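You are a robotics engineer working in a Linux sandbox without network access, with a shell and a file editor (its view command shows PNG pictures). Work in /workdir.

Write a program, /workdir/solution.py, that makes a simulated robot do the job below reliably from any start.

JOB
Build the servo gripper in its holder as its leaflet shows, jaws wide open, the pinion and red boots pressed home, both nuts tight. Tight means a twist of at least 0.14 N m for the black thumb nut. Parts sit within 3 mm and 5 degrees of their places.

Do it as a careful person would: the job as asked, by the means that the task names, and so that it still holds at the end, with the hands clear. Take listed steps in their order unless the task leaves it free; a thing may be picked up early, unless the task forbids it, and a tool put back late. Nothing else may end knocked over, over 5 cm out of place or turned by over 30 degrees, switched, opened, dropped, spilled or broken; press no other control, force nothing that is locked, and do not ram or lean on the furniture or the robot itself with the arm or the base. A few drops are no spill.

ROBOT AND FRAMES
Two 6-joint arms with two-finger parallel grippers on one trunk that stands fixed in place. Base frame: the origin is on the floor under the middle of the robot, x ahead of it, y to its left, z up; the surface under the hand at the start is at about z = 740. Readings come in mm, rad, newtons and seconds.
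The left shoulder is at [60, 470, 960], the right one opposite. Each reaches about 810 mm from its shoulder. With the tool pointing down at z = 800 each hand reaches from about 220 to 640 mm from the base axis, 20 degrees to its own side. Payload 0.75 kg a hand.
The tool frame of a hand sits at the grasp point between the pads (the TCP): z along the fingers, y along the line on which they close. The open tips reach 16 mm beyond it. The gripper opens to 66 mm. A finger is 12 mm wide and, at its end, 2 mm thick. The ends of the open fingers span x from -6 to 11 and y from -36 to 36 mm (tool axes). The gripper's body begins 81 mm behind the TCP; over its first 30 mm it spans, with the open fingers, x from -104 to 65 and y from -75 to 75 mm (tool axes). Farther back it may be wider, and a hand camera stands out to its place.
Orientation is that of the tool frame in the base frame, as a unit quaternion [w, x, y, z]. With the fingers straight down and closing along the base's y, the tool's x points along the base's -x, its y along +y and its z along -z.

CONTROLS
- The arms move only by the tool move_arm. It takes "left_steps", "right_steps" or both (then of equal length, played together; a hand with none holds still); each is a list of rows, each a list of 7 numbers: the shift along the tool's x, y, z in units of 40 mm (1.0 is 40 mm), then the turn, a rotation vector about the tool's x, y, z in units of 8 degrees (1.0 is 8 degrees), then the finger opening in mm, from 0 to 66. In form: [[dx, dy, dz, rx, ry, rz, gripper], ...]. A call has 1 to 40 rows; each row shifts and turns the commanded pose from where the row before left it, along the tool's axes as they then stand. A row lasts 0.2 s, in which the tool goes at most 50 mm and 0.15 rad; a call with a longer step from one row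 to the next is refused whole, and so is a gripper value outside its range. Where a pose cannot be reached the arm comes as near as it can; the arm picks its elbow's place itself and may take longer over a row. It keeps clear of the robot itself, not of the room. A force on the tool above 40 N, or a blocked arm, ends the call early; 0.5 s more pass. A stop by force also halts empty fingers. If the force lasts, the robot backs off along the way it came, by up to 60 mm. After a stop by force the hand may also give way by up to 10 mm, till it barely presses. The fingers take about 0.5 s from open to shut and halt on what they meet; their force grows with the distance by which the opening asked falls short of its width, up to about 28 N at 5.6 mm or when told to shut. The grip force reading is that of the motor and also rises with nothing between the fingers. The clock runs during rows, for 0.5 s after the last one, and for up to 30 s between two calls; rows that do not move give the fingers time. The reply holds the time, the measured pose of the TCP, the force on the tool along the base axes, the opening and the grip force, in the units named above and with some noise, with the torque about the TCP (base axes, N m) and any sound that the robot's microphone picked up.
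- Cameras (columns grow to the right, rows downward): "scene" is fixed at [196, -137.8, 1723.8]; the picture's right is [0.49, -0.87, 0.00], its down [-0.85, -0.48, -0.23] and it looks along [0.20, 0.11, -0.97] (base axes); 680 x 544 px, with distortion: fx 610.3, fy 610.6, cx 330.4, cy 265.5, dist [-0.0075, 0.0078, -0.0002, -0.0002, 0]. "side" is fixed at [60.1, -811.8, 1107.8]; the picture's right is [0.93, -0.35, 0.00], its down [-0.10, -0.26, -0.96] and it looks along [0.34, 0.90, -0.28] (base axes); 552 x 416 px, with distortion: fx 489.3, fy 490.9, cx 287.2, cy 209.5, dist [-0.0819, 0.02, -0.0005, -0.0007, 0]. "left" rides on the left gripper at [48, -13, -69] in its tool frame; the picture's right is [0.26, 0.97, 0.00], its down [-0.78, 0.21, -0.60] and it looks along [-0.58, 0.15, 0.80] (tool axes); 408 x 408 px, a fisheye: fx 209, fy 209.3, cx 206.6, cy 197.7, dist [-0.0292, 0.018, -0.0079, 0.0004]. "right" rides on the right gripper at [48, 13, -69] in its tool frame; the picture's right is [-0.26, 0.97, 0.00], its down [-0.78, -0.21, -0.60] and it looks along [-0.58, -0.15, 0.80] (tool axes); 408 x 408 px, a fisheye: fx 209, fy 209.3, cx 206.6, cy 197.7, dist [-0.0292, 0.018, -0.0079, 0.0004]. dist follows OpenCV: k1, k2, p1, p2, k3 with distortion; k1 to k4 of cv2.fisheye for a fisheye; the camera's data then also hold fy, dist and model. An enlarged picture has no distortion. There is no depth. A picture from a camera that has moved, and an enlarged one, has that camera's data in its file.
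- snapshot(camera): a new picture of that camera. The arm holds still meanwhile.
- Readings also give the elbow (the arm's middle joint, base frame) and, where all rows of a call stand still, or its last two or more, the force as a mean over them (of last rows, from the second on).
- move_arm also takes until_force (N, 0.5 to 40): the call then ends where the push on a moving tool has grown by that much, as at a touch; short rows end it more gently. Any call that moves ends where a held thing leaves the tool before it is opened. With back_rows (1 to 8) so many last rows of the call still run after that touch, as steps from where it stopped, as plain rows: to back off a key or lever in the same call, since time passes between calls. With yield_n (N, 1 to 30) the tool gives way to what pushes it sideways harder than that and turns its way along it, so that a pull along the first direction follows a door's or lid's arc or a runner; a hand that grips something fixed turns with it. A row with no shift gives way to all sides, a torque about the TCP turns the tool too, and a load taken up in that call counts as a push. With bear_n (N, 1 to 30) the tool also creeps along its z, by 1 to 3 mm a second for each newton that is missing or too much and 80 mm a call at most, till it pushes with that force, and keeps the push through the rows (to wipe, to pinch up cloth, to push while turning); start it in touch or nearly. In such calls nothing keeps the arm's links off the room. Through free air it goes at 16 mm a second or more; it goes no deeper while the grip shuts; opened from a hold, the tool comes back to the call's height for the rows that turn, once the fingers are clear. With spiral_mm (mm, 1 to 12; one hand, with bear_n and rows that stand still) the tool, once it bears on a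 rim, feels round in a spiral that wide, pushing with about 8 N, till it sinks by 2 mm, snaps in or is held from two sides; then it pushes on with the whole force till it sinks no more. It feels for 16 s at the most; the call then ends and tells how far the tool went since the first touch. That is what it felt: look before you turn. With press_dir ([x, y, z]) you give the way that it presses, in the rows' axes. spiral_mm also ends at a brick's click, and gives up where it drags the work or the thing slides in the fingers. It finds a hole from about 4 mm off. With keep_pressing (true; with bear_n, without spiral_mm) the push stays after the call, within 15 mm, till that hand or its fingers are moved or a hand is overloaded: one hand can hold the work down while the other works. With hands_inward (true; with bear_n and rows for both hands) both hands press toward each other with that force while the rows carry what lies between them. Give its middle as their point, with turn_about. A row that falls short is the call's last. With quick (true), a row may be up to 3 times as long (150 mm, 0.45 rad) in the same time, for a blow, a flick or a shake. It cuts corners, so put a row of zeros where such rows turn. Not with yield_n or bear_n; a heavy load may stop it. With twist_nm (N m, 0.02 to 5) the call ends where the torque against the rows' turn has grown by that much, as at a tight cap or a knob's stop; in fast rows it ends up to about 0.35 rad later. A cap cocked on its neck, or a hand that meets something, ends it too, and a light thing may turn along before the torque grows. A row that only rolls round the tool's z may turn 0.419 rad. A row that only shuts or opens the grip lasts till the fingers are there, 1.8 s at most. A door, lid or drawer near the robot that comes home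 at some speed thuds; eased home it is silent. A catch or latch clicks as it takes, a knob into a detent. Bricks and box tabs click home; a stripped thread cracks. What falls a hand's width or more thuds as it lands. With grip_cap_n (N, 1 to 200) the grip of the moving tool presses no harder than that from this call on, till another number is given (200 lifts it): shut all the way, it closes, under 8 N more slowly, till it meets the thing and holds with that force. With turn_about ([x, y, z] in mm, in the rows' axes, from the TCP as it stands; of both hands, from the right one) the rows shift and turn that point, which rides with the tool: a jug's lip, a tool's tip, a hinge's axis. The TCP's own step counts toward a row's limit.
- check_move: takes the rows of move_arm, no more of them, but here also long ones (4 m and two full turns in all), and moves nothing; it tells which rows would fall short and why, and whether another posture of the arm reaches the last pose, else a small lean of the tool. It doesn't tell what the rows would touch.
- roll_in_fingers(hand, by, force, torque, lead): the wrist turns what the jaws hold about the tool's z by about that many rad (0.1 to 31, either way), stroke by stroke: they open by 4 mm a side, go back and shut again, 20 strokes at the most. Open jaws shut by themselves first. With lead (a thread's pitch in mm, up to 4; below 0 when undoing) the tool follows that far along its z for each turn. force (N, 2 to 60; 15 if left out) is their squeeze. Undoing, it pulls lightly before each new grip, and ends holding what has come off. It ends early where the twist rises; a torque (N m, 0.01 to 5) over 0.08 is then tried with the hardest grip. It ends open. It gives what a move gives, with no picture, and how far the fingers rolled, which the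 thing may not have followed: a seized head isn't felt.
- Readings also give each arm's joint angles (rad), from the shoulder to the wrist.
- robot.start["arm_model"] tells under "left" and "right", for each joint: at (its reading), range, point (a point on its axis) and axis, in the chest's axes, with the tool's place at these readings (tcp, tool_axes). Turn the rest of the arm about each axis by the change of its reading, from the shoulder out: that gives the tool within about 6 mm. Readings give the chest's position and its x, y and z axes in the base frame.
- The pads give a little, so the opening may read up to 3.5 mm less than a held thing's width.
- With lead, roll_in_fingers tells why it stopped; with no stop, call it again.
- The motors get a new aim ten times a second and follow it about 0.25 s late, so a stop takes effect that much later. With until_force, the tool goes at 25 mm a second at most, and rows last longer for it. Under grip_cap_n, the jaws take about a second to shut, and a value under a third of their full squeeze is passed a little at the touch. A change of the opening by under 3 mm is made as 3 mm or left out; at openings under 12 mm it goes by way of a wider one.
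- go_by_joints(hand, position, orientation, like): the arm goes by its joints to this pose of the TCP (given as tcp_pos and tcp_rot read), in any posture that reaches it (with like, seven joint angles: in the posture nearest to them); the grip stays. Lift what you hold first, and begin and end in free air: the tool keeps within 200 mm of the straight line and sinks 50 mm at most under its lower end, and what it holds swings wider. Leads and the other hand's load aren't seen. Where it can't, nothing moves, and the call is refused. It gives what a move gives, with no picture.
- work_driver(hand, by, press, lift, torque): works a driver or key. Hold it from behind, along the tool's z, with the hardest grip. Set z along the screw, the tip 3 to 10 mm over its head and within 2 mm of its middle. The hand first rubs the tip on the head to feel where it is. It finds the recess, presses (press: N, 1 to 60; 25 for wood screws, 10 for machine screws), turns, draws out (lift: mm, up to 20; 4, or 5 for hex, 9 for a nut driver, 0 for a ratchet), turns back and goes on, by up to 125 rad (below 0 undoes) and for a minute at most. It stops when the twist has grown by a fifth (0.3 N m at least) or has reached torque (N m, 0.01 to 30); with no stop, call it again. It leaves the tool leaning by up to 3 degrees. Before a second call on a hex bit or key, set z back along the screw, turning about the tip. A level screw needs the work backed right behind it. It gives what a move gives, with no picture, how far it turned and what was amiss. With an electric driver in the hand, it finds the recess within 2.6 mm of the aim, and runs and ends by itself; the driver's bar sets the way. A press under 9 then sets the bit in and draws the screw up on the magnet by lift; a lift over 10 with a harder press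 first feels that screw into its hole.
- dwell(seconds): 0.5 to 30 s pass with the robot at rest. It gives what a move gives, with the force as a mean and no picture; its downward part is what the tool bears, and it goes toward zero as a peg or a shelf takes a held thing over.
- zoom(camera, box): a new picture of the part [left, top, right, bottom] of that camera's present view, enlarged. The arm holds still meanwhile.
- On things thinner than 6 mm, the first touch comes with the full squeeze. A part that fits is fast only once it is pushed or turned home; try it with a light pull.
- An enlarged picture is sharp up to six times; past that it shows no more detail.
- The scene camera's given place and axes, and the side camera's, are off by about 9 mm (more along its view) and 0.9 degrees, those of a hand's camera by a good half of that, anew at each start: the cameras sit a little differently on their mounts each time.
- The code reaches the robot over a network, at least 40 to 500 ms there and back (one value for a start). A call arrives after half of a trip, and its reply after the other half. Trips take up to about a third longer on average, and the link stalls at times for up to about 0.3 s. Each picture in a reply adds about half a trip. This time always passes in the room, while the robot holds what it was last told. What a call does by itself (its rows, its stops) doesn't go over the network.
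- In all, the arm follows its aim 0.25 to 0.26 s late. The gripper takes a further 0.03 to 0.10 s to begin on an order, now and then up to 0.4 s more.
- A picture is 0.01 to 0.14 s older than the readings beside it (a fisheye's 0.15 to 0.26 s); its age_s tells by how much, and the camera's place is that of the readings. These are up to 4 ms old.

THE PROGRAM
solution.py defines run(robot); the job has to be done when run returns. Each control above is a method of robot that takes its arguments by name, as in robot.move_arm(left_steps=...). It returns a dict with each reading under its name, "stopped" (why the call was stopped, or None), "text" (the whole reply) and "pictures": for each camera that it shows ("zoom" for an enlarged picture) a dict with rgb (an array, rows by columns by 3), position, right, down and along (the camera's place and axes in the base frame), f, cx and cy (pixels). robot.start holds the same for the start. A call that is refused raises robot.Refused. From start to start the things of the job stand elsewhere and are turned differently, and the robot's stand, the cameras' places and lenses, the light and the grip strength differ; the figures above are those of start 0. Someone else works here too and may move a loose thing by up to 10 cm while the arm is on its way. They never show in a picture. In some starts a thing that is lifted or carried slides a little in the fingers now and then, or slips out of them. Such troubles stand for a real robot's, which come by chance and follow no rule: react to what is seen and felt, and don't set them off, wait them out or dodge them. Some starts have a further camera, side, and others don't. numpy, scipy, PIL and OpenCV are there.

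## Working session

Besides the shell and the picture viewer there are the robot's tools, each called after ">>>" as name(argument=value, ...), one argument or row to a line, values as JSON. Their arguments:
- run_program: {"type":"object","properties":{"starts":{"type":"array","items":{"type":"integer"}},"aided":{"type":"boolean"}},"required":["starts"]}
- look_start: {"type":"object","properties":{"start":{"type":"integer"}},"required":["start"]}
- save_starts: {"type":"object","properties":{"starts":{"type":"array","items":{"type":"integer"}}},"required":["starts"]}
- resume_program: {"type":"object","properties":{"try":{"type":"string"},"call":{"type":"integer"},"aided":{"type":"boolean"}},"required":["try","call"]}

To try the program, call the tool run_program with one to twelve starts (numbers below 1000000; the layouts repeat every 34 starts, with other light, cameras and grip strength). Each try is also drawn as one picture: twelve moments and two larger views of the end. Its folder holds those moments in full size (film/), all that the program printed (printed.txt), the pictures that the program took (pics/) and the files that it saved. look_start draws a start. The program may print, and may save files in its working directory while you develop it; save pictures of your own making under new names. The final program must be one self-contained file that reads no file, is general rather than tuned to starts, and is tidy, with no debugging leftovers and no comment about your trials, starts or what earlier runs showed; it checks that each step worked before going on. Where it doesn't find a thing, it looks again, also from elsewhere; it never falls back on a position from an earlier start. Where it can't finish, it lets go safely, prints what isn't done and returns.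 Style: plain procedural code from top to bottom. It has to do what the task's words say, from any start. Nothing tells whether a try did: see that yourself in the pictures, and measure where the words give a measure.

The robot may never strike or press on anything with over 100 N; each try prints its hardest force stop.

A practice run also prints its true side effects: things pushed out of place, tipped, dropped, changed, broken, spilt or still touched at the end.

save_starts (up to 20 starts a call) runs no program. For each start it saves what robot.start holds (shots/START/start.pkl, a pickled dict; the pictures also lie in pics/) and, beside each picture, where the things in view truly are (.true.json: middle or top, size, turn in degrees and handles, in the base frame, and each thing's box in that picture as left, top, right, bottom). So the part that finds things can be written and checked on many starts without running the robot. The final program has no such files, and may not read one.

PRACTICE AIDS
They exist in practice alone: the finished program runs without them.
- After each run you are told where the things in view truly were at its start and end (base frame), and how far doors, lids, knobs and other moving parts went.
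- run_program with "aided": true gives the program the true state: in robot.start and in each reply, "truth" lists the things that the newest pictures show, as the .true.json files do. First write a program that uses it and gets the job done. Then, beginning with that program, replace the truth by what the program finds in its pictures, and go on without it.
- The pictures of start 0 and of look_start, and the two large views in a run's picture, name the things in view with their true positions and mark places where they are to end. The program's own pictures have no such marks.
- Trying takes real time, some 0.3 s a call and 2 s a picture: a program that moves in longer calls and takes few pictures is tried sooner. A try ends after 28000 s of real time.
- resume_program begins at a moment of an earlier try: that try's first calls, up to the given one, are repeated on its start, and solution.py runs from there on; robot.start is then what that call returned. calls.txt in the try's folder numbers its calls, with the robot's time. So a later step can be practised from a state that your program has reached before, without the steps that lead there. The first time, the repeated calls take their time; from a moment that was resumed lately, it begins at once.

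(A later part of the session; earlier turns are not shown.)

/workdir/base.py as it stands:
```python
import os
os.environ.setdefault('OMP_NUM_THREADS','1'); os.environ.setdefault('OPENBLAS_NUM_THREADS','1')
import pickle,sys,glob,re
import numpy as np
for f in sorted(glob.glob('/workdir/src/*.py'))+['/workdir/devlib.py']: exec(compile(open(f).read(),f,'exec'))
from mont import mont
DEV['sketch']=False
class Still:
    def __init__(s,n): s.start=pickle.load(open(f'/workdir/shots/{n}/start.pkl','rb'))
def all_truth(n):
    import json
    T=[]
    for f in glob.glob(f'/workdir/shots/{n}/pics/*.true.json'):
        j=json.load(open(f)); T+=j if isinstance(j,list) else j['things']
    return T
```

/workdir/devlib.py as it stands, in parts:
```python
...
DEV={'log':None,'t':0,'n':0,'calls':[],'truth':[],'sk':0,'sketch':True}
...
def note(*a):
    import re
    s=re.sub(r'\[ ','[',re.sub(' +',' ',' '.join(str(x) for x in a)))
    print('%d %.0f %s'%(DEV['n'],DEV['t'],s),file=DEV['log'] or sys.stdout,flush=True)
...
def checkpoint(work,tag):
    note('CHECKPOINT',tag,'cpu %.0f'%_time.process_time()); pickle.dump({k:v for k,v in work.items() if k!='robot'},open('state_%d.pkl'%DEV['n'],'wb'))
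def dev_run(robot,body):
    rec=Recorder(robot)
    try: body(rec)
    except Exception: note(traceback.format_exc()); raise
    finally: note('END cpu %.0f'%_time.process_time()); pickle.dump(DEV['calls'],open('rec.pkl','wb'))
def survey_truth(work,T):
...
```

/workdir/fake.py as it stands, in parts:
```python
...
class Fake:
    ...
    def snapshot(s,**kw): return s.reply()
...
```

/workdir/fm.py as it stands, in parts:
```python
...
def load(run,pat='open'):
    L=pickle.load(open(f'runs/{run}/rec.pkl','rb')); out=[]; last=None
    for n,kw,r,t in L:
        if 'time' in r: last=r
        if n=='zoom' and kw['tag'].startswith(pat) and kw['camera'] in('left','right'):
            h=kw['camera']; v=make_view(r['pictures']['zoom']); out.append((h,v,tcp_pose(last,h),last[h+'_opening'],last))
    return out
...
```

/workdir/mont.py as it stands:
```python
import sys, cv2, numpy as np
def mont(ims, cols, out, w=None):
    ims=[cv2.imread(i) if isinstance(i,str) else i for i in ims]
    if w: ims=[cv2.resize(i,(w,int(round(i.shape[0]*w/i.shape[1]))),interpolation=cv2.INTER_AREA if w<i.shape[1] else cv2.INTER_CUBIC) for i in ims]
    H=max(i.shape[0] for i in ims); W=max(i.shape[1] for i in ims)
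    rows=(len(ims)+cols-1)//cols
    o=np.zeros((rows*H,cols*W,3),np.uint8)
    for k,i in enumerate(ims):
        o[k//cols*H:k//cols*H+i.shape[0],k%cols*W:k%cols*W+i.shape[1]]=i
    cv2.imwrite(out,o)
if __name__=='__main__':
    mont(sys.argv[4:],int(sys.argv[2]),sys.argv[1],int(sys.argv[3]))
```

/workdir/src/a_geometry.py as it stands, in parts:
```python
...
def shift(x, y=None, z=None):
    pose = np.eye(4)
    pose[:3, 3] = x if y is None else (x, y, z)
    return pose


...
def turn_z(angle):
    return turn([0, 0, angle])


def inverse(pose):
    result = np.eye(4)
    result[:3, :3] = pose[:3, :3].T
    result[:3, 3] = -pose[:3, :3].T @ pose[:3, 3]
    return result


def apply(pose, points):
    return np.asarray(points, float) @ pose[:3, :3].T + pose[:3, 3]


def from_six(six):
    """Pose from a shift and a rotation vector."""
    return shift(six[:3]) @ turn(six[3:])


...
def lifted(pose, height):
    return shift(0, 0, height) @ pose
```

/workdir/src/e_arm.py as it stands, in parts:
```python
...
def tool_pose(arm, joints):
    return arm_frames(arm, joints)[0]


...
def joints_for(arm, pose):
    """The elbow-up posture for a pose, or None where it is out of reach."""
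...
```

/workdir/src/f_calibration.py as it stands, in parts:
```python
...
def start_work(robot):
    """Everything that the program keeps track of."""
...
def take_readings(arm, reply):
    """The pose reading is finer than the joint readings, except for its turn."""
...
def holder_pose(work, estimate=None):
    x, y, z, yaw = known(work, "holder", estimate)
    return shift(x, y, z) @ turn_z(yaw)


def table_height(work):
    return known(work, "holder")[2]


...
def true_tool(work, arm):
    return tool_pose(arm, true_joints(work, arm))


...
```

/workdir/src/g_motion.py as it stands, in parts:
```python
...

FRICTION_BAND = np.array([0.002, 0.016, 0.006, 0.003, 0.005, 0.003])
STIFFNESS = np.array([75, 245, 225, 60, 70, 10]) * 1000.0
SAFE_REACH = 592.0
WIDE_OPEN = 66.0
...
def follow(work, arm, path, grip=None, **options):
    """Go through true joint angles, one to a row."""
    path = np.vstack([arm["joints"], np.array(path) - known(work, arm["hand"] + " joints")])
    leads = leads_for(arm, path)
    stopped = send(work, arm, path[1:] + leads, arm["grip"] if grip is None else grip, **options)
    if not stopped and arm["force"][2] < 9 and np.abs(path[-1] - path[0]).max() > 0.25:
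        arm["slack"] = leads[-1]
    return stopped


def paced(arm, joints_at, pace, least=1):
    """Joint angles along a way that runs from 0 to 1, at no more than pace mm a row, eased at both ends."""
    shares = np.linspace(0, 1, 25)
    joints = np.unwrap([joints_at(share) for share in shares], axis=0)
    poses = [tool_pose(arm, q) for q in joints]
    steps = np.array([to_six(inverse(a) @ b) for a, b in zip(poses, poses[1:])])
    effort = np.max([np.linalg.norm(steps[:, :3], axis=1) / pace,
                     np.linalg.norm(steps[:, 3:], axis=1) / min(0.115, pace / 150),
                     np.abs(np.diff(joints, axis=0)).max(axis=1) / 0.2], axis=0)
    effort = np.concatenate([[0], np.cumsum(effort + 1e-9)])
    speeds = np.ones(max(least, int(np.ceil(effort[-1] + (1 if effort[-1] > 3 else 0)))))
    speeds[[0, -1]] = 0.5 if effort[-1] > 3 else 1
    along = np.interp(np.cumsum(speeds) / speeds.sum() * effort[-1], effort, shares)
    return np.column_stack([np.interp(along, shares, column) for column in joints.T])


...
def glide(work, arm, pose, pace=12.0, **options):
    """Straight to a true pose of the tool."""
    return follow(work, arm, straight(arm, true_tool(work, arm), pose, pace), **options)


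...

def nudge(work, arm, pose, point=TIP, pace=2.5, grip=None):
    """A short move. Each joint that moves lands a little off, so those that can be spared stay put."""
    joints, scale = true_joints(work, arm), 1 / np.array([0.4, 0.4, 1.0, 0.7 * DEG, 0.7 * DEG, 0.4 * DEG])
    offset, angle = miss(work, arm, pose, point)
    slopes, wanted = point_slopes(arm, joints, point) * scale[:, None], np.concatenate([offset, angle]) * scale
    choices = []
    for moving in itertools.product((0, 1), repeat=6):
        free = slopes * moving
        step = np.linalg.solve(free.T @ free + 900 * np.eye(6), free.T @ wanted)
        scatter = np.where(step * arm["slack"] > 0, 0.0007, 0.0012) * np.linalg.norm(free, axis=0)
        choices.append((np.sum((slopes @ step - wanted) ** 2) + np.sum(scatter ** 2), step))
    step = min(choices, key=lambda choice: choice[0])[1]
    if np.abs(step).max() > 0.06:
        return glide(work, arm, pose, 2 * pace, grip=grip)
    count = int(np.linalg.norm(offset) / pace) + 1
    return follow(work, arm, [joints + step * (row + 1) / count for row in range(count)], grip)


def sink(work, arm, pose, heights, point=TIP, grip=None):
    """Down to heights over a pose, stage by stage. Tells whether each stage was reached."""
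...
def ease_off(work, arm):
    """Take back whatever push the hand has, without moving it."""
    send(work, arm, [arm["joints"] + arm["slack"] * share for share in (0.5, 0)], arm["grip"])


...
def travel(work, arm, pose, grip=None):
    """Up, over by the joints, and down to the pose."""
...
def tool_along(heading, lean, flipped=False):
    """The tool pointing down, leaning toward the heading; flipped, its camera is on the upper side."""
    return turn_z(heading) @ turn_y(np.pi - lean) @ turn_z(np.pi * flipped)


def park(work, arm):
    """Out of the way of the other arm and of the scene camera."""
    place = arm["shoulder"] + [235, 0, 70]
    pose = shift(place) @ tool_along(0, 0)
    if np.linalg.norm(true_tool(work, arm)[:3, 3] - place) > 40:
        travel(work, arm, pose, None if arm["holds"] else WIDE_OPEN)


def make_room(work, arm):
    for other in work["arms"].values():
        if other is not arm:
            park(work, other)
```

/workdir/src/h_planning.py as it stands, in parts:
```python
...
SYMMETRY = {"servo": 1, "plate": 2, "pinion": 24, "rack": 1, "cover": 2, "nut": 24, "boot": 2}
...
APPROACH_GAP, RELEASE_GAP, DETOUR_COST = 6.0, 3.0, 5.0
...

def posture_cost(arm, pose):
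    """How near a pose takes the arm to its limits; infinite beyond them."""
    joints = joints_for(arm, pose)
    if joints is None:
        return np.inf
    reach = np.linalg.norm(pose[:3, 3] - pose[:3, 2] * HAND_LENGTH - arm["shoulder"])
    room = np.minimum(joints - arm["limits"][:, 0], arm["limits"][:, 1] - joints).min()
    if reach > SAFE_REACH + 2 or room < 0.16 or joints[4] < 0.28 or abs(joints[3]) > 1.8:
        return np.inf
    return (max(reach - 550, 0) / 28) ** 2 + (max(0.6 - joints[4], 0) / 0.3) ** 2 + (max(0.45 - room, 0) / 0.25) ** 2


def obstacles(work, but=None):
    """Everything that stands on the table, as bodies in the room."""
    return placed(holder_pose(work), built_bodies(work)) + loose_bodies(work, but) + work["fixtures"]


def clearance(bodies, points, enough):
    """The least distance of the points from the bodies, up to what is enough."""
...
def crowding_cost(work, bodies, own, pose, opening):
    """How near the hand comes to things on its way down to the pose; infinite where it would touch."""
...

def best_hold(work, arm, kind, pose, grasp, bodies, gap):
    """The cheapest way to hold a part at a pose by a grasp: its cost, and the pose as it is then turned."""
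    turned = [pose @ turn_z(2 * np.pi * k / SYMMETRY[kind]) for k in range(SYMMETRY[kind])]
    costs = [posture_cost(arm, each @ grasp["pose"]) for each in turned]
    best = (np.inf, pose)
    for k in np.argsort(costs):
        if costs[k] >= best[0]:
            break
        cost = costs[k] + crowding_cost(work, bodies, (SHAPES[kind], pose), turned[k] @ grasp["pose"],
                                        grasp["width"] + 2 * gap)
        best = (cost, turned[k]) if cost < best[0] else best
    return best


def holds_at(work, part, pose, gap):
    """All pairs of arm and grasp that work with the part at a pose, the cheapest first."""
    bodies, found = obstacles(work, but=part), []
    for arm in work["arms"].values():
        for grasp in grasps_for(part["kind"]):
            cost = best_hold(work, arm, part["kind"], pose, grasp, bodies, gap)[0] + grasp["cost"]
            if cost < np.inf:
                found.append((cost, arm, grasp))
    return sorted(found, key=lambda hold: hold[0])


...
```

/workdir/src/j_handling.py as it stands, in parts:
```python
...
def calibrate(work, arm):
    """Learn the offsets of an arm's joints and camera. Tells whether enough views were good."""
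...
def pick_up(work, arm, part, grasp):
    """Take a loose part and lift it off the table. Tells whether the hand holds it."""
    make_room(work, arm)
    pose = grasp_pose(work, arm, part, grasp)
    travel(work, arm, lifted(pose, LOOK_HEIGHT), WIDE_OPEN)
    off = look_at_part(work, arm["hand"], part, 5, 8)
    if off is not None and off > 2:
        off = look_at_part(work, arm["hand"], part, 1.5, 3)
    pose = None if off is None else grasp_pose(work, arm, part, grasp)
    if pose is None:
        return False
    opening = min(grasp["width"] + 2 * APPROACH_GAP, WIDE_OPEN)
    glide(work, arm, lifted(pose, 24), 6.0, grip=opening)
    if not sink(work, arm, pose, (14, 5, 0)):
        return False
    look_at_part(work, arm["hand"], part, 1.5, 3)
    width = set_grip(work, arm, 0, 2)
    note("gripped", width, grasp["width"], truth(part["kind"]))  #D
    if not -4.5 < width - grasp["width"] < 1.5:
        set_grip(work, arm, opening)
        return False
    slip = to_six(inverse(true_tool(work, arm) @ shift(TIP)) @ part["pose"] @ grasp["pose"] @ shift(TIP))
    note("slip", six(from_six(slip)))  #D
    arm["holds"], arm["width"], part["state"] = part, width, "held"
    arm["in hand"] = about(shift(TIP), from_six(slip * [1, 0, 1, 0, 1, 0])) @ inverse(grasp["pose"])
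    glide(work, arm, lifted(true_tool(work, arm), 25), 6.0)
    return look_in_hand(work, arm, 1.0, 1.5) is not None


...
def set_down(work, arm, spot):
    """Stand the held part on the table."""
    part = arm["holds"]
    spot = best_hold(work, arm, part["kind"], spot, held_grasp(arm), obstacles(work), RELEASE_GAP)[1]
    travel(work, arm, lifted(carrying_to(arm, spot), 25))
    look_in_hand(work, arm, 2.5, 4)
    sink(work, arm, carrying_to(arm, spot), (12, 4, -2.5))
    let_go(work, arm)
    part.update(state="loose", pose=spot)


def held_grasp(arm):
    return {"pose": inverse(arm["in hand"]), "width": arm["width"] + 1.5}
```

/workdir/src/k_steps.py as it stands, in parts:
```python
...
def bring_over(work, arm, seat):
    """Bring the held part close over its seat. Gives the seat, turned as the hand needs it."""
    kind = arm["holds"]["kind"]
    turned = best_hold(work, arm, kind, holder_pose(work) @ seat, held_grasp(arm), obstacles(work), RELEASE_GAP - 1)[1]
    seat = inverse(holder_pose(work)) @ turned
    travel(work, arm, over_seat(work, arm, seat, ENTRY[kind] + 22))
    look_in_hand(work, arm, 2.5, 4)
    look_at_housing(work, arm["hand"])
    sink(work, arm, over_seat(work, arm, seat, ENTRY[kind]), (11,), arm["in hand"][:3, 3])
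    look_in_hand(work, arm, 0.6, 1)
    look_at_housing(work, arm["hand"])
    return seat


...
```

>>> run_program(
  starts=[2,8,14],
  aided=true,
)

```text
start 2: the program ran to its end; ended at 234 s after 142 calls; force stops 0; side effects: none; picture: runs/013_start2/film.png
truly, at the start (base frame, mm): gripper servo middle [377.0, -57.0, 761.0], turned -120.0 degrees; guide plate middle [494.0, 130.0, 746.0], turned -96.0 degrees; gripper cover middle [440.0, -165.0, 744.0], turned -132.0 degrees; rack jaw middle [359.0, 136.0, 765.0], turned 73.0 degrees; rack jaw middle [289.0, 196.0, 765.0], turned -169.0 degrees; pinion middle [356.0, -218.0, 752.0], turned -147.0 degrees; finger boot middle [287.0, 3.0, 749.0], turned 113.0 degrees; black thumb nut middle [521.0, -109.0, 748.0], turned -80.0 degrees; finger boot middle [399.0, 72.0, 749.0], turned -171.0 degrees; black thumb nut middle [312.0, 57.0, 748.0], turned -32.0 degrees; battery middle [328.0, -275.0, 747.0], turned -86.0 degrees; gripper housing middle [485.0, -5.0, 778.0], turned -90.0 degrees; battery middle [286.0, -275.0, 747.0], turned -93.0 degrees; yellow gear motor middle [405.0, -275.0, 751.0], turned -90.0 degrees; rover wheel middle [406.0, -355.0, 771.0], turned 0.0 degrees; bumper middle [303.0, -385.0, 749.0], turned -96.0 degrees
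truly, at the end (base frame, mm): gripper servo middle [485.0, -15.0, 769.0], turned -90.0 degrees; guide plate middle [409.0, 105.0, 759.0], turned 102.0 degrees; gripper cover middle [440.0, -165.0, 744.0], turned -132.0 degrees; rack jaw middle [360.0, 141.0, 765.0], turned 74.0 degrees; rack jaw middle [289.0, 196.0, 765.0], turned -169.0 degrees; pinion middle [313.0, -241.0, 750.0], turned -40.0 degrees; finger boot middle [287.0, 3.0, 749.0], turned 113.0 degrees; black thumb nut middle [521.0, -109.0, 748.0], turned -80.0 degrees; finger boot middle [397.0, 69.0, 749.0], turned 53.0 degrees; black thumb nut middle [312.0, 57.0, 748.0], turned -32.0 degrees; battery middle [328.0, -275.0, 747.0], turned -86.0 degrees; yellow gear motor middle [405.0, -275.0, 751.0], turned -90.0 degrees; battery middle [286.0, -275.0, 747.0], turned -92.0 degrees; rover wheel middle [406.0, -355.0, 771.0], turned 0.0 degrees; bumper middle [303.0, -385.0, 749.0], turned -96.0 degrees; controller deck middle [546.0, -296.0, 750.0], turned -93.0 degrees

start 8: the program ran to its end; ended at 154 s after 73 calls; force stops 0; side effects: none; picture: runs/013_start8/film.png
truly, at the start (base frame, mm): gripper servo middle [370.0, 6.0, 761.0], turned 152.0 degrees; guide plate middle [502.0, 174.0, 746.0], turned -177.0 degrees; gripper cover middle [566.0, -118.0, 744.0], turned -99.0 degrees; rack jaw middle [389.0, 195.0, 765.0], turned -139.0 degrees; rack jaw middle [357.0, 111.0, 765.0], turned 41.0 degrees; pinion middle [559.0, -35.0, 752.0], turned -14.0 degrees; finger boot middle [289.0, 6.0, 749.0], turned -174.0 degrees; black thumb nut middle [384.0, -76.0, 748.0], turned 70.0 degrees; finger boot middle [370.0, -148.0, 749.0], turned -160.0 degrees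; black thumb nut middle [305.0, -55.0, 748.0], turned -122.0 degrees; battery middle [328.0, -225.0, 747.0], turned -86.0 degrees; battery middle [286.0, -225.0, 747.0], turned -93.0 degrees; gripper housing middle [485.0, 45.0, 778.0], turned -90.0 degrees; yellow gear motor middle [405.0, -225.0, 751.0], turned -90.0 degrees; rover wheel middle [406.0, -305.0, 771.0], turned 0.0 degrees; bumper middle [303.0, -335.0, 749.0], turned -96.0 degrees
truly, at the end (base frame, mm): gripper servo middle [485.0, 38.0, 783.0], turned -90.0 degrees; guide plate middle [502.0, 174.0, 746.0], turned -177.0 degrees; gripper cover middle [566.0, -118.0, 744.0], turned -99.0 degrees; rack jaw middle [389.0, 195.0, 765.0], turned -139.0 degrees; rack jaw middle [357.0, 111.0, 765.0], turned 41.0 degrees; pinion middle [559.0, -35.0, 752.0], turned -14.0 degrees; finger boot middle [289.0, 6.0, 749.0], turned -174.0 degrees; black thumb nut middle [384.0, -76.0, 748.0], turned 70.0 degrees; finger boot middle [370.0, -148.0, 749.0], turned -160.0 degrees; black thumb nut middle [305.0, -55.0, 748.0], turned -122.0 degrees; gripper housing middle [485.0, 45.0, 778.0], turned -90.0 degrees; leaflet middle [741.0, 16.0, 873.0], turned -89.0 degrees; spacer sleeve middle [316.0, -470.0, 754.0], turned 90.0 degrees; yellow gear motor middle [405.0, -225.0, 751.0], turned -90.0 degrees; spacer sleeve middle [310.0, -420.0, 754.0], turned 90.0 degrees; spacer sleeve middle [310.0, -520.0, 754.0], turned 90.0 degrees

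start 14: the program ran to its end; ended at 102 s after 69 calls; force stops 0; side effects: claw servo is still touched; picture: runs/013_start14/film.png
truly, at the start (base frame, mm): gripper servo middle [360.0, 112.0, 761.0], turned 131.0 degrees; guide plate middle [572.0, 236.0, 746.0], turned -72.0 degrees; gripper cover middle [314.0, -43.0, 744.0], turned -63.0 degrees; rack jaw middle [386.0, 210.0, 765.0], turned 66.0 degrees; rack jaw middle [309.0, 242.0, 765.0], turned -158.0 degrees; pinion middle [593.0, -17.0, 752.0], turned -53.0 degrees; finger boot middle [276.0, 82.0, 749.0], turned 151.0 degrees; black thumb nut middle [403.0, -60.0, 748.0], turned -95.0 degrees; finger boot middle [529.0, -28.0, 749.0], turned 174.0 degrees; black thumb nut middle [304.0, 183.0, 748.0], turned -126.0 degrees; battery middle [286.0, -175.0, 747.0], turned -93.0 degrees; battery middle [328.0, -175.0, 747.0], turned -86.0 degrees; yellow gear motor middle [405.0, -175.0, 751.0], turned -90.0 degrees; rover wheel middle [406.0, -255.0, 771.0], turned 0.0 degrees; bumper middle [303.0, -285.0, 749.0], turned -96.0 degrees; gripper housing middle [485.0, 95.0, 778.0], turned -90.0 degrees
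truly, at the end (base frame, mm): gripper servo middle [369.0, 103.0, 762.0], turned 129.0 degrees; guide plate middle [572.0, 236.0, 746.0], turned -72.0 degrees; gripper cover middle [314.0, -43.0, 744.0], turned -63.0 degrees; rack jaw middle [386.0, 210.0, 765.0], turned 66.0 degrees; rack jaw middle [309.0, 242.0, 765.0], turned -158.0 degrees; pinion middle [593.0, -17.0, 752.0], turned -53.0 degrees; finger boot middle [276.0, 82.0, 749.0], turned 151.0 degrees; black thumb nut middle [403.0, -60.0, 748.0], turned -95.0 degrees; finger boot middle [529.0, -28.0, 749.0], turned 174.0 degrees; black thumb nut middle [304.0, 183.0, 748.0], turned -126.0 degrees; gripper housing middle [485.0, 95.0, 778.0], turned -90.0 degrees; spacer sleeve middle [310.0, -470.0, 754.0], turned 90.0 degrees; spacer sleeve middle [316.0, -420.0, 754.0], turned 90.0 degrees; yellow gear motor middle [405.0, -175.0, 751.0], turned -90.0 degrees; battery middle [328.0, -175.0, 747.0], turned -86.0 degrees; spacer sleeve middle [310.0, -370.0, 754.0], turned 90.0 degrees
```

```bash
cd /workdir; sed -n '/CHECKPOINT calibrated/,$p' runs/013_start8/log.txt | cut -c1-130
```

```text
30 64 CHECKPOINT calibrated cpu 2
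30 64 plan servo seat 2.7 direct 2.8 best 2.8 left at [0. 0. 33.] z [0. 0.42 -0.91] x [-0. 0.91 0.42] None
33 76 part servo left found 0.77 n 196 [2.4 -0.8 -1.4 -0.1 -0.3 0.2]
34 76 part servo left found 0.75 n 196 [-0. 0.1 -1.4 -0. -0.2 -0. ]
36 81 sink 14 [-0.1 0.7 -0.3] [0.2 0.1 -0. ] [-2. 3. 3.]
37 82 sink 5 [0.5 0.6 0.6] [0.1 0. 0.2] [-2. 4. 4.]
38 84 sink 0 [0.6 0.6 1.6] [0. -0.1 0.1] [-6. 7. 4.]
39 84 part servo left found 0.71 n 171 [0.1 0.1 -1.1 0. 0.1 0. ]
40 86 gripped 38.8 40 [([371.0, 5.0, 761.0], 153.0, 0, [740.0, 783.0])]
40 86 slip [-0.6 0.2 -1.9 -0. 0.1 -0. ]
42 88 in hand found 0.76 n 103 [-0.4 -0.7 1.1 -0.1 0. -0.5]
46 101 in hand found 0.73 n 104 [-0.3 -0.1 0.3 -0.2 0.3 -0.1]
47 101 refine left found 0.54 n 290 surprise 0.8 [-0.2 0.2 -0. -0. 0. -0.1]
48 104 sink 11 [0.3 -1.6 2.4] [-0.5 -0.2 -0.1] [-6. 7. 0.]
49 104 in hand found 0.68 n 107 [-0.1 -0.3 0.1 0.1 0.2 0.1]
50 104 refine left found 0.50 n 306 surprise 0.7 [-0.2 -0. -0.2 -0. 0. -0.1]
50 104 CHECKPOINT over servo cpu 4
51 107 sink 6 [-0.5 0.9 0.6] [0. 0.2 -0.1] [-4. 5. 2.]
52 108 sink 2 [1. -0.6 2.5] [-0.4 -0.3 -0.2] [-9. 12. 0.]
54 112 sink 6 [-0.5 0.3 -0.7] [-0.1 0.2 -0.3] [-2. 3. 2.]
55 113 sink 2 [-1.1 0.6 -0.2] [-0.2 0.3 -0. ] [-2. 2. 2.]
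57 116 sink 6 [2.2 -2.3 1.2] [-1. -0.4 -0. ] [-9. 12. 0.]
58 118 sink 2 [0.8 -0.6 1.4] [-0.8 -0.3 -0. ] [-10. 12. 2.]
61 122 sink 21.5 [-0.1 0.2 -1.7] [-0.1 0.3 -0. ] [-6. 9. 4.]
62 124 sink 15.5 [-1.4 1.6 -7.6] [0.1 0.6 -0. ] [-9. 11. 10.]
64 142 TEXT the left tool went since the first touch: [-1.7, 1.7, -0.2]
64 142 spiralled [0.2 0.3 22.9 1.1 -0.5 0.9] [-7.6 10. 8.2]
65 145 sink -3 [-4.2 6.6 -25.5] [1.1 2.5 0.7] [-16. 18. 28.]
65 145 lowered [6.6 4.3 22.5 2.5 -1.1 -0.7] [-16.5 18. 28. ]
68 148 opened [0.2 0.4 -0. ] [4. -7. 1.]
69 150 drawn off [0.7 -0.8 4.5] [11. -14. -4.]
72 152 refine left found 0.60 n 468 surprise 0.7 [0.3 0.6 0.1 -0. 0. -0. ]
73 152 truth [([485.0, 38.0, 783.0], -90.0, 29, [751.0, 815.0])] [([485.0, 45.0, 778.0], -90.0, 0, [744.0, 813.0])]
73 152 CHECKPOINT done servo cpu 4
73 152 END cpu 4
```

```bash
cd /workdir; sed -n '/CHECKPOINT calibrated/,$p' runs/013_start2/log.txt | cut -c1-110 | head -75; sed -n '/CHECKPOINT calibrated/,$p' runs/013_start14/log.txt | cut -c1-110 | head -14; cat > t13.py <<'E'
from base import *
run,h,a,b=sys.argv[1],sys.argv[2],int(sys.argv[3]),int(sys.argv[4])
C=pickle.load(open(f'runs/{run}/rec.pkl','rb'))
arm=start_work(Still(2))['arms'][h]; take_readings(arm,C[0][2]); cmd=tool_pose(arm,arm['joints']); pc=pq=arm['joints']
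for i,(n,kw,r) in enumerate(C[1:b+1],1):
    if n!='move_arm' or h+'_steps' not in kw: continue
    for row in kw[h+'_steps']: cmd=cmd@from_six(np.array(row[:6])*ROW_UNITS)
    take_readings(arm,r); q=arm['joints']; c=joints_for(arm,cmd)
    if i>=a: print(i,len(kw[h+'_steps']),'dc',((c-pc)*1000).round(),'dq',((q-pq)*1000).round(),'slack',((c-q)*1000).round())
    pc,pq=c,q
E
python3 t13.py 013_start8 left 35 61
```

```text
30 61 CHECKPOINT calibrated cpu 2
30 61 plan servo seat 3.1 direct 3.1 best 3.1 right at [0. 0. 33.] z [0. 0.5 -0.87] x [-0. 0.87 0.5 ] None
32 65 part servo right found 0.76 n 211 [1.3 -2.5 -1. -0.1 0.1 -0.1]
33 65 part servo right found 0.74 n 212 [-0.1 -0. -1.2 -0.1 0.1 -0. ]
35 70 sink 14 [0.1 2. 3.5] [0.6 0.1 0.3] [-3. -6. 3.]
36 71 sink 5 [-0.6 1.7 2.2] [0.5 0.2 0.2] [-4. -5. 3.]
37 72 sink 0 [-0.7 0.3 2.2] [0.3 0.1 -0.3] [-4. -9. 5.]
38 72 part servo right found 0.71 n 176 [0.4 0.2 -0.8 0.1 -0.1 0.1]
39 75 gripped 38.8 40 [([379.0, -55.0, 761.0], -120.0, 0, [740.0, 783.0])]
39 75 slip [0.2 1.8 -1.9 -0.2 -0.1 0.4]
41 77 in hand found 0.75 n 115 [0.4 0.2 1.6 -0.3 -0.2 0.5]
44 82 in hand found 0.74 n 114 [-0.2 0.3 0.2 0.9 0.3 0.4]
45 82 refine right found 0.56 n 288 surprise 0.7 [-0.3 0.2 0.1 -0. -0. 0. ]
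46 85 sink 11 [-0.1 2.3 3.4] [-0.4 -0.3 -0.1] [-7. -8. 2.]
47 85 in hand found 0.71 n 113 [-0.2 -0.1 0.2 0.1 0.3 0. ]
48 85 refine right found 0.57 n 295 surprise 0.7 [-0.2 0.3 0.2 -0. -0. 0. ]
48 85 CHECKPOINT over servo cpu 4
49 87 sink 6 [1.4 1. 4.9] [-0.7 -0.5 -0.1] [-4. -6. 3.]
50 88 sink 2 [0. -0.2 0.3] [-0.8 -0.2 -0.2] [-7. -13. 2.]
52 90 sink 21.5 [-1.1 -1. -0.6] [-0.9 0. -0.2] [-4. -6. 6.]
53 92 sink 15.5 [-1.7 -1.2 -6.3] [-0.9 0.5 -0.1] [-8. -8. 15.]
55 97 TEXT the right tool went since the first touch: [-0.9, -1.9, -23.4] / stopped in row 3 (right hand): it 
55 97 spiralled [1. -0.1 -1.6 -0.3 1. 0.2] [-3.2 -3.9 0.4]
56 98 sink -3 [-0.4 0. -1.2] [-0.8 -0.3 -0.1] [-9. -13. 6.]
56 98 lowered [0. 0.4 -1.8 -0.3 0.8 0.1] [-9.4 -12.7 5.6]
59 101 opened [0. 0. 0.1] [-4. -4. 0.]
60 103 drawn off [2.1 3. 6.1] [5. 9. -7.]
63 105 refine right found 0.57 n 497 surprise 1.6 [-0.9 0.6 -0. -0. -0. 0. ]
64 105 truth [([485.0, -15.0, 769.0], -90.0, 0, [748.0, 790.0])] [([485.0, -5.0, 778.0], -90.0, 0, [744.0, 813
64 105 CHECKPOINT done servo cpu 4
64 105 plan plate seat 1.2 direct 1.6 best 1.6 left at [15. 0. 10.] z [-0.5 0. -0.87] x [-0.87 0. 0.5 ] None
68 119 part plate left found 0.65 n 625 [1.3 -2.7 0.4 -0.1 -0. -0.6]
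69 119 part plate left found 0.66 n 625 [0.2 0.2 0.6 -0. -0. -0. ]
71 123 sink 14 [-1.3 -0.2 3. ] [-0. -0.3 0.2] [1. -1. 3.]
72 125 sink 5 [-0.8 -0.3 4.4] [-0. -0.3 0. ] [1. -1. 3.]
73 126 sink 0 [0.3 0.1 -0.1] [0.1 -0.5 0.1] [0. -0. 3.]
74 126 part plate left found 0.64 n 1188 [-0.1 -0. 0.7 -0. -0.1 0. ]
75 129 gripped 48.0 49.2 [([493.0, 129.0, 746.0], -96.0, 0, [740.0, 753.0])]
75 129 slip [-0.1 -0.4 -0.3 0.4 -0.4 0.2]
77 131 in hand found 0.61 n 1140 [0.1 -0.5 -0.8 0.8 0.2 -0.4]
80 140 in hand found 0.59 n 1157 [-0.1 -0. 0.1 -0.1 0. -0. ]
81 140 refine left found 0.60 n 244 surprise 2.2 [0.7 0.1 0.3 -0.1 -0.1 -0.1]
82 143 sink 11 [81.1 -114.8 8.3] [-0.8 -0.4 -0.2] [5. -7. 0.]
83 143 in hand found 0.58 n 1136 [-0.1 0. 0. 0.1 -0.1 0. ]
84 143 refine left found 0.54 n 309 surprise 1.2 [0.4 -0.1 -0.3 -0.1 0. 0. ]
84 143 CHECKPOINT over plate cpu 6
85 146 sink 6 [75.5 -106.4 -9.5] [1.6 0.7 0.1] [-2. 3. -3.]
86 147 sink 2 [79.9 -114.2 4.8] [-0.9 -0.7 -0.1] [-3. 5. 2.]
88 150 sink 6 [78.4 -110.4 -2. ] [0.3 0. 0.2] [12. -18. -4.]
89 151 sink 2 [76.6 -108.8 -3.7] [0.8 0.6 -0.1] [1. -3. 1.]
91 154 sink 6 [76.4 -108.5 -3.2] [1.1 0.9 -0.2] [-2. 4. 3.]
92 155 sink 2 [78.7 -112.3 2.1] [-0.3 -0.3 0.1] [-9. 13. 1.]
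95 159 sink 24.0 [76.9 -109.2 -2.1] [0.4 0.2 -0.1] [2. -2. 2.]
96 160 sink 18.0 [79.3 -111.6 4.9] [-0.6 -0.3 -0.1] [-1. 4. 3.]
97 161 sink 12.0 [78.2 -109.5 -1.2] [-0. -0.1 -0.1] [-4. 6. -0.]
98 163 TEXT left hand out of reach, approached as far as the arm can: row 1 (row 1: joint 2 at its end (1 is a
98 163 sink 6.0 [78.7 -110.9 1.1] [-0.2 -0.2 0.1] [-8. 10. 0.]
99 164 sink 0.0 [77.1 -109. -4.6] [0.4 0.1 0.3] [0. -2. 6.]
101 177 TEXT left hand out of reach, approached as far as the arm can: row 3 (row 3: joint 2 at its end (1 is 
101 177 spiralled [-109.9 -77.4 -15.9 0.3 -0.7 -0.2] [-0.4 -0.8 3.6]
102 179 sink -3 [79.2 -112.6 2.3] [0.2 0.1 -0.4] [5. -8. -6.]
102 179 lowered [-112.3 -79.6 -5.3 0.1 -0.2 0.4] [4.6 -7.5 -5.7]
105 183 opened [-0.1 -0.2 -1. ] [3. -2. -6.]
106 184 drawn off [0.4 0.5 -9.5] [3. -5. -5.]
109 186 refine left found 0.16 n 490 surprise 0.0 [0.1 -0.1 -0. -0. -0. 0. ]
110 186 truth [([409.0, 105.0, 759.0], 102.0, 15, [740.0, 778.0])] [([485.0, -5.0, 778.0], -90.0, 0, [744.0, 8
110 186 CHECKPOINT done plate cpu 6
110 186 plan pinion seat 0.5 direct 0.5 best 0.5 right at [0. 0. 18.] z [0.42 0. -0.91] x [0.91 0. 0.42] None
113 195 part pinion right found 0.69 n 106 [0.8 -1.5 0.6 -0.3 -0.1 -0.7]
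115 199 sink 14 [0.5 0.6 -1.9] [0. -0.1 -0.2] [-1. -1. 4.]
116 201 sink 5 [0.8 0.8 0.6] [0.1 -0.3 -0.1] [-4. -4. 4.]
117 202 sink 0 [-0.1 0.2 1.5] [0.1 0.1 0.4] [-2. -2. 4.]
118 202 part pinion right found 0.62 n 96 [0.2 0.1 0.7 -0.2 -0.1 0.1]
119 204 gripped 10.4 12 [([356.0, -217.0, 754.0], -146.0, 21, [738.0, 770.0])]
119 204 slip [0.6 -0.4 -1.4 0.2 0.1 -0.4]
30 52 CHECKPOINT calibrated cpu 4
30 52 plan servo seat 2.2 direct 2.2 best 2.2 left at [0. 0. 32.] z [0. 0.26 -0.97] x [-0. 0.97 0.26] None
33 63 part servo left found 0.70 n 221 [-3.4 -2. -2.9 -0.2 -0. -0.4]
34 63 part servo left found 0.72 n 221 [-0.1 0.2 -2.6 -0.1 -0. -0. ]
36 66 sink 14 [0.1 -0.8 2.9] [-0.2 -0.7 0.3] [1. -0. 5.]
37 67 sink 5 [0. -0.4 1.7] [0.2 -0.5 0. ] [-0. 2. 7.]
38 68 sink 0 [-1.4 1.7 -2.3] [0.9 -0.3 -0.2] [-3. 4. 10.]
38 68 plan servo seat 2.2 direct 2.2 best 2.2 left at [0. 0. 32.] z [0. 0.26 -0.97] x [-0. 0.97 0.26] None
41 71 part servo left found 0.40 n 219 [3. -3.6 -0.1 0.2 -0.1 -0.5]
42 71 part servo left found 0.71 n 219 [0.4 0.1 -2.3 0. -0.1 -0.1]
44 74 sink 14 [-1. 0.7 1.2] [0.1 0. 0.3] [-2. 2. 4.]
45 76 sink 5 [-1.2 1.5 1.2] [-0. -0.3 -0.1] [-8. 8. 4.]
46 77 sink 0 [-1.7 2.7 -3.4] [0.6 -0. -0.3] [7. -4. 10.]
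46 77 plan servo seat 2.2 direct 2.2 best 2.2 left at [0. 0. 32.] z [0. 0.26 -0.97] x [-0. 0.97 0.26] None
35 2 dc [  3.  17.   9.  23. -48. -29.] dq [  3.  17.  11.  25. -52. -33.] slack [ 2.  6.  6.  6. -2. -3.]
36 5 dc [  0.  19.  -0.   7. -16. -11.] dq [  1.  18.   2.   7. -17.  -9.] slack [ 1.  7.  4.  6. -1. -5.]
37 4 dc [  0.  17.  -0.   3. -17.  -8.] dq [  0.  19.  -0.   5. -13. -12.] slack [ 1.  5.  4.  3. -4. -1.]
38 2 dc [ 0. 10. -0. -4. -9.  1.] dq [ 0. 12. -0.  5. -9. -5.] slack [ 1.  3.  4. -6. -3.  5.]
40 2 dc [0. 0. 0. 0. 0. 0.] dq [ 2.  0. -3. -5. -0.  7.] slack [-1.  3.  6. -1. -3. -2.]
41 6 dc [  0. -73. -16. -22.  51.  35.] dq [  0. -41.  -6. -16.  49.  27.] slack [ -1. -29.  -4.  -6.  -1.   6.]
43 5 dc [   0. -103.  -55.  -39.  145.   81.] dq [   0. -109.  -42.  -37.  133.   81.] slack [ -1. -23. -17.  -8.  11.   6.]
44 40 dc [   99.   163.  -182.  -847.   -91. -3827.] dq [   95.   135.  -210.  -846.   -73. -3829.] slack [ 3.  4. 11. -8. -6.  7.]
45 1 dc [ -0.  22.  18.  -9. -38.  18.] dq [ -0.  23.  18.  -8. -38.  16.] slack [  3.   4.  11. -10.  -6.  10.]
48 7 dc [-0. 26.  0.  0. -4.  7.] dq [ 0. 27.  8. -6. -9. 13.] slack [ 3.  4.  3. -4. -0.  4.]
51 2 dc [ -0.   5.   0.   2. -16.   8.] dq [ -0.   6.  -0.   2. -16.   7.] slack [ 3.  3.  3. -3. -1.  6.]
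52 2 dc [-0.  7.  0.  0. -0. -4.] dq [ 0. 10. -0.  2.  1.  0.] slack [ 3.  0.  3. -5. -2.  2.]
53 5 dc [  0. -48.  -0.   3.  18.  -8.] dq [  0. -19.  -1.   2.  17.  -7.] slack [  3. -29.   4.  -4.  -1.   1.]
54 2 dc [ -0.  40.   0.  -8. -16.   9.] dq [ -0.   8.  -0.  -5. -13.   8.] slack [ 3.  4.  5. -8. -4.  1.]
55 2 dc [-0.  8.  0. -0. -5. -3.] dq [  0.   8.   1.  -4. -10.   0.] slack [ 2.  4.  4. -3. -0. -2.]
56 4 dc [  0. -48.  -0.   8.  21.  -9.] dq [  1. -16.   1.   1.  15.  -5.] slack [  2. -28.   3.   4.   6.  -6.]
57 3 dc [ 0. 43. -9.  3. -0. -1.] dq [ 0. 10. -1.  7.  8. -7.] slack [ 2.  5. -4. -0. -2. -1.]
58 2 dc [ -0.   6.   0.  -9. -19.  10.] dq [ 0. 12. -7. -3. -8.  5.] slack [  2.  -1.   3.  -6. -14.   4.]
59 5 dc [  0. -50.  16.  -1.  -1.   0.] dq [  0. -17.   3.  -1.  -7.  -1.] slack [  1. -33.  15.  -6.  -7.   6.]
61 6 dc [ -0.  53.   7.  -7. -20.  12.] dq [ -0.  13.  18.  -9. -23.  16.] slack [ 2.  7.  4. -5. -5.  1.]
```

```bash
cd /workdir; python3 - <<'E'
p='src/g_motion.py'; s=open(p).read()
a=s.index('    if not stopped and arm["force"][2] < 9 and'); b=s.index('def paced')
s=s[:a]+'''    if not stopped and arm["force"][2] < 6.5:
        trust = np.clip(np.abs(arm["joints"] - path[0]) / 0.012, 0, 0.6) + 0.4 * (np.abs(path[-1] - path[0]).max() > 0.25)
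        arm["slack"] += trust * (leads[-1] - arm["slack"])
    return stopped


'''+s[b:]
s=s.replace('scatter = np.where(step * arm["slack"] > 0, 0.0007, 0.0012) * np.linalg.norm(free, axis=0)','scatter = LANDING_SCATTER * np.where(step * arm["slack"] > 0, 1.0, 1.5) * np.linalg.norm(free, axis=0)')
s=s.replace('SAFE_REACH = 592.0','LANDING_SCATTER = np.array([0.0008, 0.001, 0.004, 0.002, 0.0015, 0.002])\nSAFE_REACH = 592.0')
s=s.replace('0.002, 0.016, 0.006, 0.003, 0.005, 0.003','0.002, 0.0165, 0.006, 0.003, 0.004, 0.003')
s=s.replace('pace=2.5, grip=None','pace=5.0, grip=None').replace('glide(work, arm, pose, 2 * pace, grip=grip)','glide(work, arm, pose, pace, grip=grip)')
open(p,'w').write(s)
p='src/k_steps.py'; s=open(p).read()
s=s.replace('''    turned = best_hold(work, arm, kind, holder_pose(work) @ seat, held_grasp(arm), obstacles(work), RELEASE_GAP - 1)[1]
    seat = inverse(holder_pose(work)) @ turned
''','''    seat = inverse(holder_pose(work)) @ turned_to_suit(work, arm, holder_pose(work) @ seat)
''')
open(p,'w').write(s)
p='src/j_handling.py'; s=open(p).read()
s=s.replace('''    spot = best_hold(work, arm, part["kind"], spot, held_grasp(arm), obstacles(work), RELEASE_GAP)[1]
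''','''    spot = turned_to_suit(work, arm, spot)
''')
a=s.index('def held_grasp')
s=s[:a]+'''def turned_to_suit(work, arm, pose):
    """The pose for the held part, turned as its symmetry allows and as the grasp was planned for."""
    return best_hold(work, arm, arm["holds"]["kind"], pose, arm["grasp"], obstacles(work), RELEASE_GAP, lenient=True)[1]


'''
s=s.replace('arm["holds"], arm["width"], part["state"] = part, width, "held"','arm.update(holds=part, width=width, grasp=grasp)\n    part["state"] = "held"')
open(p,'w').write(s)
p='src/h_planning.py'; s=open(p).read()
a=s.index('def best_hold'); b=s.index('def holds_at')
s=s[:a]+'''def best_hold(work, arm, kind, pose, grasp, bodies, gap, lenient=False):
    """The cheapest way to hold a part at a pose by a grasp: its cost, and the pose as it is then turned.

    Lenient, it gives the least bad one where a planned hold has just ceased to work.
    """
    turned = [pose @ turn_z(2 * np.pi * k / SYMMETRY[kind]) for k in range(SYMMETRY[kind])]
    costs = [posture_cost(arm, each @ grasp["pose"], lenient) for each in turned]
    best = (np.inf, pose)
    for k in np.argsort(costs):
        if costs[k] >= best[0]:
            break
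        crowding = crowding_cost(work, bodies, (SHAPES[kind], pose), turned[k] @ grasp["pose"], grasp["width"] + 2 * gap)
        cost = costs[k] + (min(crowding, 30) if lenient else crowding)
        best = (cost, turned[k]) if cost < best[0] else best
    return best


'''+s[b:]
s=s.replace('def posture_cost(arm, pose):','def posture_cost(arm, pose, lenient=False):')
s=s.replace('''    if reach > SAFE_REACH + 2 or room < 0.16 or joints[4] < 0.28 or abs(joints[3]) > 1.8:
''','''    if room < 0.03 or not lenient and (reach > SAFE_REACH + 2 or room < 0.16 or joints[4] < 0.28 or abs(joints[3]) > 1.8):
''')
open(p,'w').write(s)
E
cat > solution.py <<'E'
import sys; sys.path.insert(0,'/workdir')
from base import *
def run(robot): dev_run(robot,body)
def touch(work,arm,p,lean,flip,opening=0):
    hd=np.arctan2(*(p-arm['shoulder'])[1::-1])+(.5 if flip else 0)
    for l in range(lean,70,5):
        T=shift(p)@tool_along(hd,l*DEG,flip)@shift(-TIP)
        if posture_cost(arm,T)<4: break
    else: return
    travel(work,arm,lifted(T,25),opening); sink(work,arm,T,(14,6,0,-5,-9))
    pts=apply(true_tool(work,arm),[[-.9,0,16],[9.3,0,16]])
    note('TOUCH',arm['hand'],l,flip,opening,'corners over surface',(pts[:,2]-p[2]).round(1),'abs',pts[:,2].min().round(1),arm['force'])
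    ease_off(work,arm)
def body(robot):
    DEV['sketch']=False
    work=start_work(robot)
    for a in work['arms'].values(): park(work,a)
    r=robot.snapshot(camera='scene')
    survey_truth(work,r['truth']+robot.start['truth'])
    for a in work['arms'].values(): calibrate(work,a)
    checkpoint(work,'calibrated')
    for arm in list(work['arms'].values())[::-1]:
        make_room(work,arm)
        H=holder_pose(work)
        for lean,flip in((10,0),(45,0),(25,1)): touch(work,arm,apply(H,[22*arm['way'],-35,45]),lean,flip)
        spots=sorted((-clearance(obstacles(work),np.array([[x,y,745.]]),60)+.05*np.hypot(x-330,y+100*arm['way']),x,y) for x,y in work['mat'])
        p=np.array([*spots[0][1:],table_height(work)])
        for lean,flip,o in((5,0,0),(5,0,40),(35,0,0)): touch(work,arm,p,lean,flip,o)
E
python3 fake.py 2; tail -3 /tmp/fake/log.txt | cut -c1-170
```

```text
93 158 sink -9 [0. -0. -0.] [-0.1 -0. 0. ] [0 0 0]
93 158 TOUCH left 5 0 40 corners over surface [-9.5 -10.4] abs 729.6 [0 0 0]
94 159 END cpu 1
```

>>> run_program(
  starts=[2,8,14],
  aided=true,
)

```text
start 2: the program ran to its end; ended at 162 s after 81 calls; force stops 0; side effects: none; picture: runs/014_start2/film.png
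truly, at the start (base frame, mm): gripper servo middle [377.0, -57.0, 761.0], turned -120.0 degrees; guide plate middle [494.0, 130.0, 746.0], turned -96.0 degrees; gripper cover middle [440.0, -165.0, 744.0], turned -132.0 degrees; rack jaw middle [359.0, 136.0, 765.0], turned 73.0 degrees; rack jaw middle [289.0, 196.0, 765.0], turned -169.0 degrees; pinion middle [356.0, -218.0, 752.0], turned -147.0 degrees; finger boot middle [287.0, 3.0, 749.0], turned 113.0 degrees; black thumb nut middle [521.0, -109.0, 748.0], turned -80.0 degrees; finger boot middle [399.0, 72.0, 749.0], turned -171.0 degrees; black thumb nut middle [312.0, 57.0, 748.0], turned -32.0 degrees; battery middle [328.0, -275.0, 747.0], turned -86.0 degrees; gripper housing middle [485.0, -5.0, 778.0], turned -90.0 degrees; battery middle [286.0, -275.0, 747.0], turned -93.0 degrees; yellow gear motor middle [405.0, -275.0, 751.0], turned -90.0 degrees; rover wheel middle [406.0, -355.0, 771.0], turned 0.0 degrees; bumper middle [303.0, -385.0, 749.0], turned -96.0 degrees
truly, at the end (base frame, mm): gripper servo middle [377.0, -57.0, 761.0], turned -120.0 degrees; guide plate middle [494.0, 130.0, 746.0], turned -96.0 degrees; gripper cover middle [440.0, -165.0, 744.0], turned -132.0 degrees; rack jaw middle [359.0, 136.0, 765.0], turned 73.0 degrees; rack jaw middle [289.0, 196.0, 765.0], turned -169.0 degrees; pinion middle [356.0, -218.0, 752.0], turned -147.0 degrees; finger boot middle [287.0, 3.0, 749.0], turned 113.0 degrees; black thumb nut middle [521.0, -109.0, 748.0], turned -80.0 degrees; finger boot middle [399.0, 72.0, 749.0], turned -171.0 degrees; black thumb nut middle [312.0, 57.0, 748.0], turned -32.0 degrees; gripper housing middle [485.0, -5.0, 778.0], turned -90.0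 degrees; spacer sleeve middle [310.0, -470.0, 754.0], turned 90.0 degrees; spacer sleeve middle [316.0, -520.0, 754.0], turned 90.0 degrees; bumper middle [303.0, -385.0, 749.0], turned -96.0 degrees; spacer sleeve middle [310.0, -570.0, 754.0], turned 90.0 degrees; rover wheel middle [406.0, -355.0, 771.0], turned 0.0 degrees

start 8: the program ran to its end; ended at 170 s after 83 calls; force stops 0; side effects: none; picture: runs/014_start8/film.png
truly, at the start (base frame, mm): gripper servo middle [370.0, 6.0, 761.0], turned 152.0 degrees; guide plate middle [502.0, 174.0, 746.0], turned -177.0 degrees; gripper cover middle [566.0, -118.0, 744.0], turned -99.0 degrees; rack jaw middle [389.0, 195.0, 765.0], turned -139.0 degrees; rack jaw middle [357.0, 111.0, 765.0], turned 41.0 degrees; pinion middle [559.0, -35.0, 752.0], turned -14.0 degrees; finger boot middle [289.0, 6.0, 749.0], turned -174.0 degrees; black thumb nut middle [384.0, -76.0, 748.0], turned 70.0 degrees; finger boot middle [370.0, -148.0, 749.0], turned -160.0 degrees; black thumb nut middle [305.0, -55.0, 748.0], turned -122.0 degrees; battery middle [328.0, -225.0, 747.0], turned -86.0 degrees; battery middle [286.0, -225.0, 747.0], turned -93.0 degrees; gripper housing middle [485.0, 45.0, 778.0], turned -90.0 degrees; yellow gear motor middle [405.0, -225.0, 751.0], turned -90.0 degrees; rover wheel middle [406.0, -305.0, 771.0], turned 0.0 degrees; bumper middle [303.0, -335.0, 749.0], turned -96.0 degrees
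truly, at the end (base frame, mm): gripper servo middle [370.0, 6.0, 761.0], turned 152.0 degrees; guide plate middle [502.0, 174.0, 746.0], turned -177.0 degrees; gripper cover middle [566.0, -118.0, 744.0], turned -99.0 degrees; rack jaw middle [389.0, 195.0, 765.0], turned -139.0 degrees; rack jaw middle [357.0, 111.0, 765.0], turned 41.0 degrees; pinion middle [559.0, -35.0, 752.0], turned -14.0 degrees; finger boot middle [289.0, 6.0, 749.0], turned -174.0 degrees; black thumb nut middle [384.0, -76.0, 748.0], turned 70.0 degrees; finger boot middle [370.0, -148.0, 749.0], turned -160.0 degrees; black thumb nut middle [305.0, -55.0, 748.0], turned -122.0 degrees; gripper housing middle [485.0, 45.0, 778.0], turned -90.0 degrees; spacer sleeve middle [316.0, -470.0, 754.0], turned 90.0 degrees; spacer sleeve middle [310.0, -420.0, 754.0], turned 90.0 degrees; spacer sleeve middle [310.0, -520.0, 754.0], turned 90.0 degrees; bumper middle [303.0, -335.0, 749.0], turned -96.0 degrees; rover chassis middle [480.0, -470.0, 780.0], turned -90.0 degrees

start 14: the program ran to its end; ended at 141 s after 83 calls; force stops 0; side effects: none; picture: runs/014_start14/film.png
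truly, at the start (base frame, mm): gripper servo middle [360.0, 112.0, 761.0], turned 131.0 degrees; guide plate middle [572.0, 236.0, 746.0], turned -72.0 degrees; gripper cover middle [314.0, -43.0, 744.0], turned -63.0 degrees; rack jaw middle [386.0, 210.0, 765.0], turned 66.0 degrees; rack jaw middle [309.0, 242.0, 765.0], turned -158.0 degrees; pinion middle [593.0, -17.0, 752.0], turned -53.0 degrees; finger boot middle [276.0, 82.0, 749.0], turned 151.0 degrees; black thumb nut middle [403.0, -60.0, 748.0], turned -95.0 degrees; finger boot middle [529.0, -28.0, 749.0], turned 174.0 degrees; black thumb nut middle [304.0, 183.0, 748.0], turned -126.0 degrees; battery middle [286.0, -175.0, 747.0], turned -93.0 degrees; battery middle [328.0, -175.0, 747.0], turned -86.0 degrees; yellow gear motor middle [405.0, -175.0, 751.0], turned -90.0 degrees; rover wheel middle [406.0, -255.0, 771.0], turned 0.0 degrees; bumper middle [303.0, -285.0, 749.0], turned -96.0 degrees; gripper housing middle [485.0, 95.0, 778.0], turned -90.0 degrees
truly, at the end (base frame, mm): gripper servo middle [360.0, 112.0, 761.0], turned 131.0 degrees; guide plate middle [572.0, 236.0, 746.0], turned -72.0 degrees; gripper cover middle [314.0, -43.0, 744.0], turned -63.0 degrees; rack jaw middle [386.0, 210.0, 765.0], turned 66.0 degrees; rack jaw middle [309.0, 242.0, 765.0], turned -158.0 degrees; pinion middle [593.0, -17.0, 752.0], turned -53.0 degrees; finger boot middle [276.0, 82.0, 749.0], turned 151.0 degrees; black thumb nut middle [403.0, -60.0, 748.0], turned -95.0 degrees; finger boot middle [529.0, -28.0, 749.0], turned 174.0 degrees; black thumb nut middle [304.0, 183.0, 748.0], turned -126.0 degrees; battery middle [286.0, -175.0, 747.0], turned -93.0 degrees; battery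 middle [328.0, -175.0, 747.0], turned -86.0 degrees; yellow gear motor middle [405.0, -175.0, 751.0], turned -90.0 degrees; gripper housing middle [485.0, 95.0, 778.0], turned -90.0 degrees; spacer sleeve middle [310.0, -470.0, 754.0], turned 90.0 degrees; spacer sleeve middle [316.0, -420.0, 754.0], turned 90.0 degrees
```

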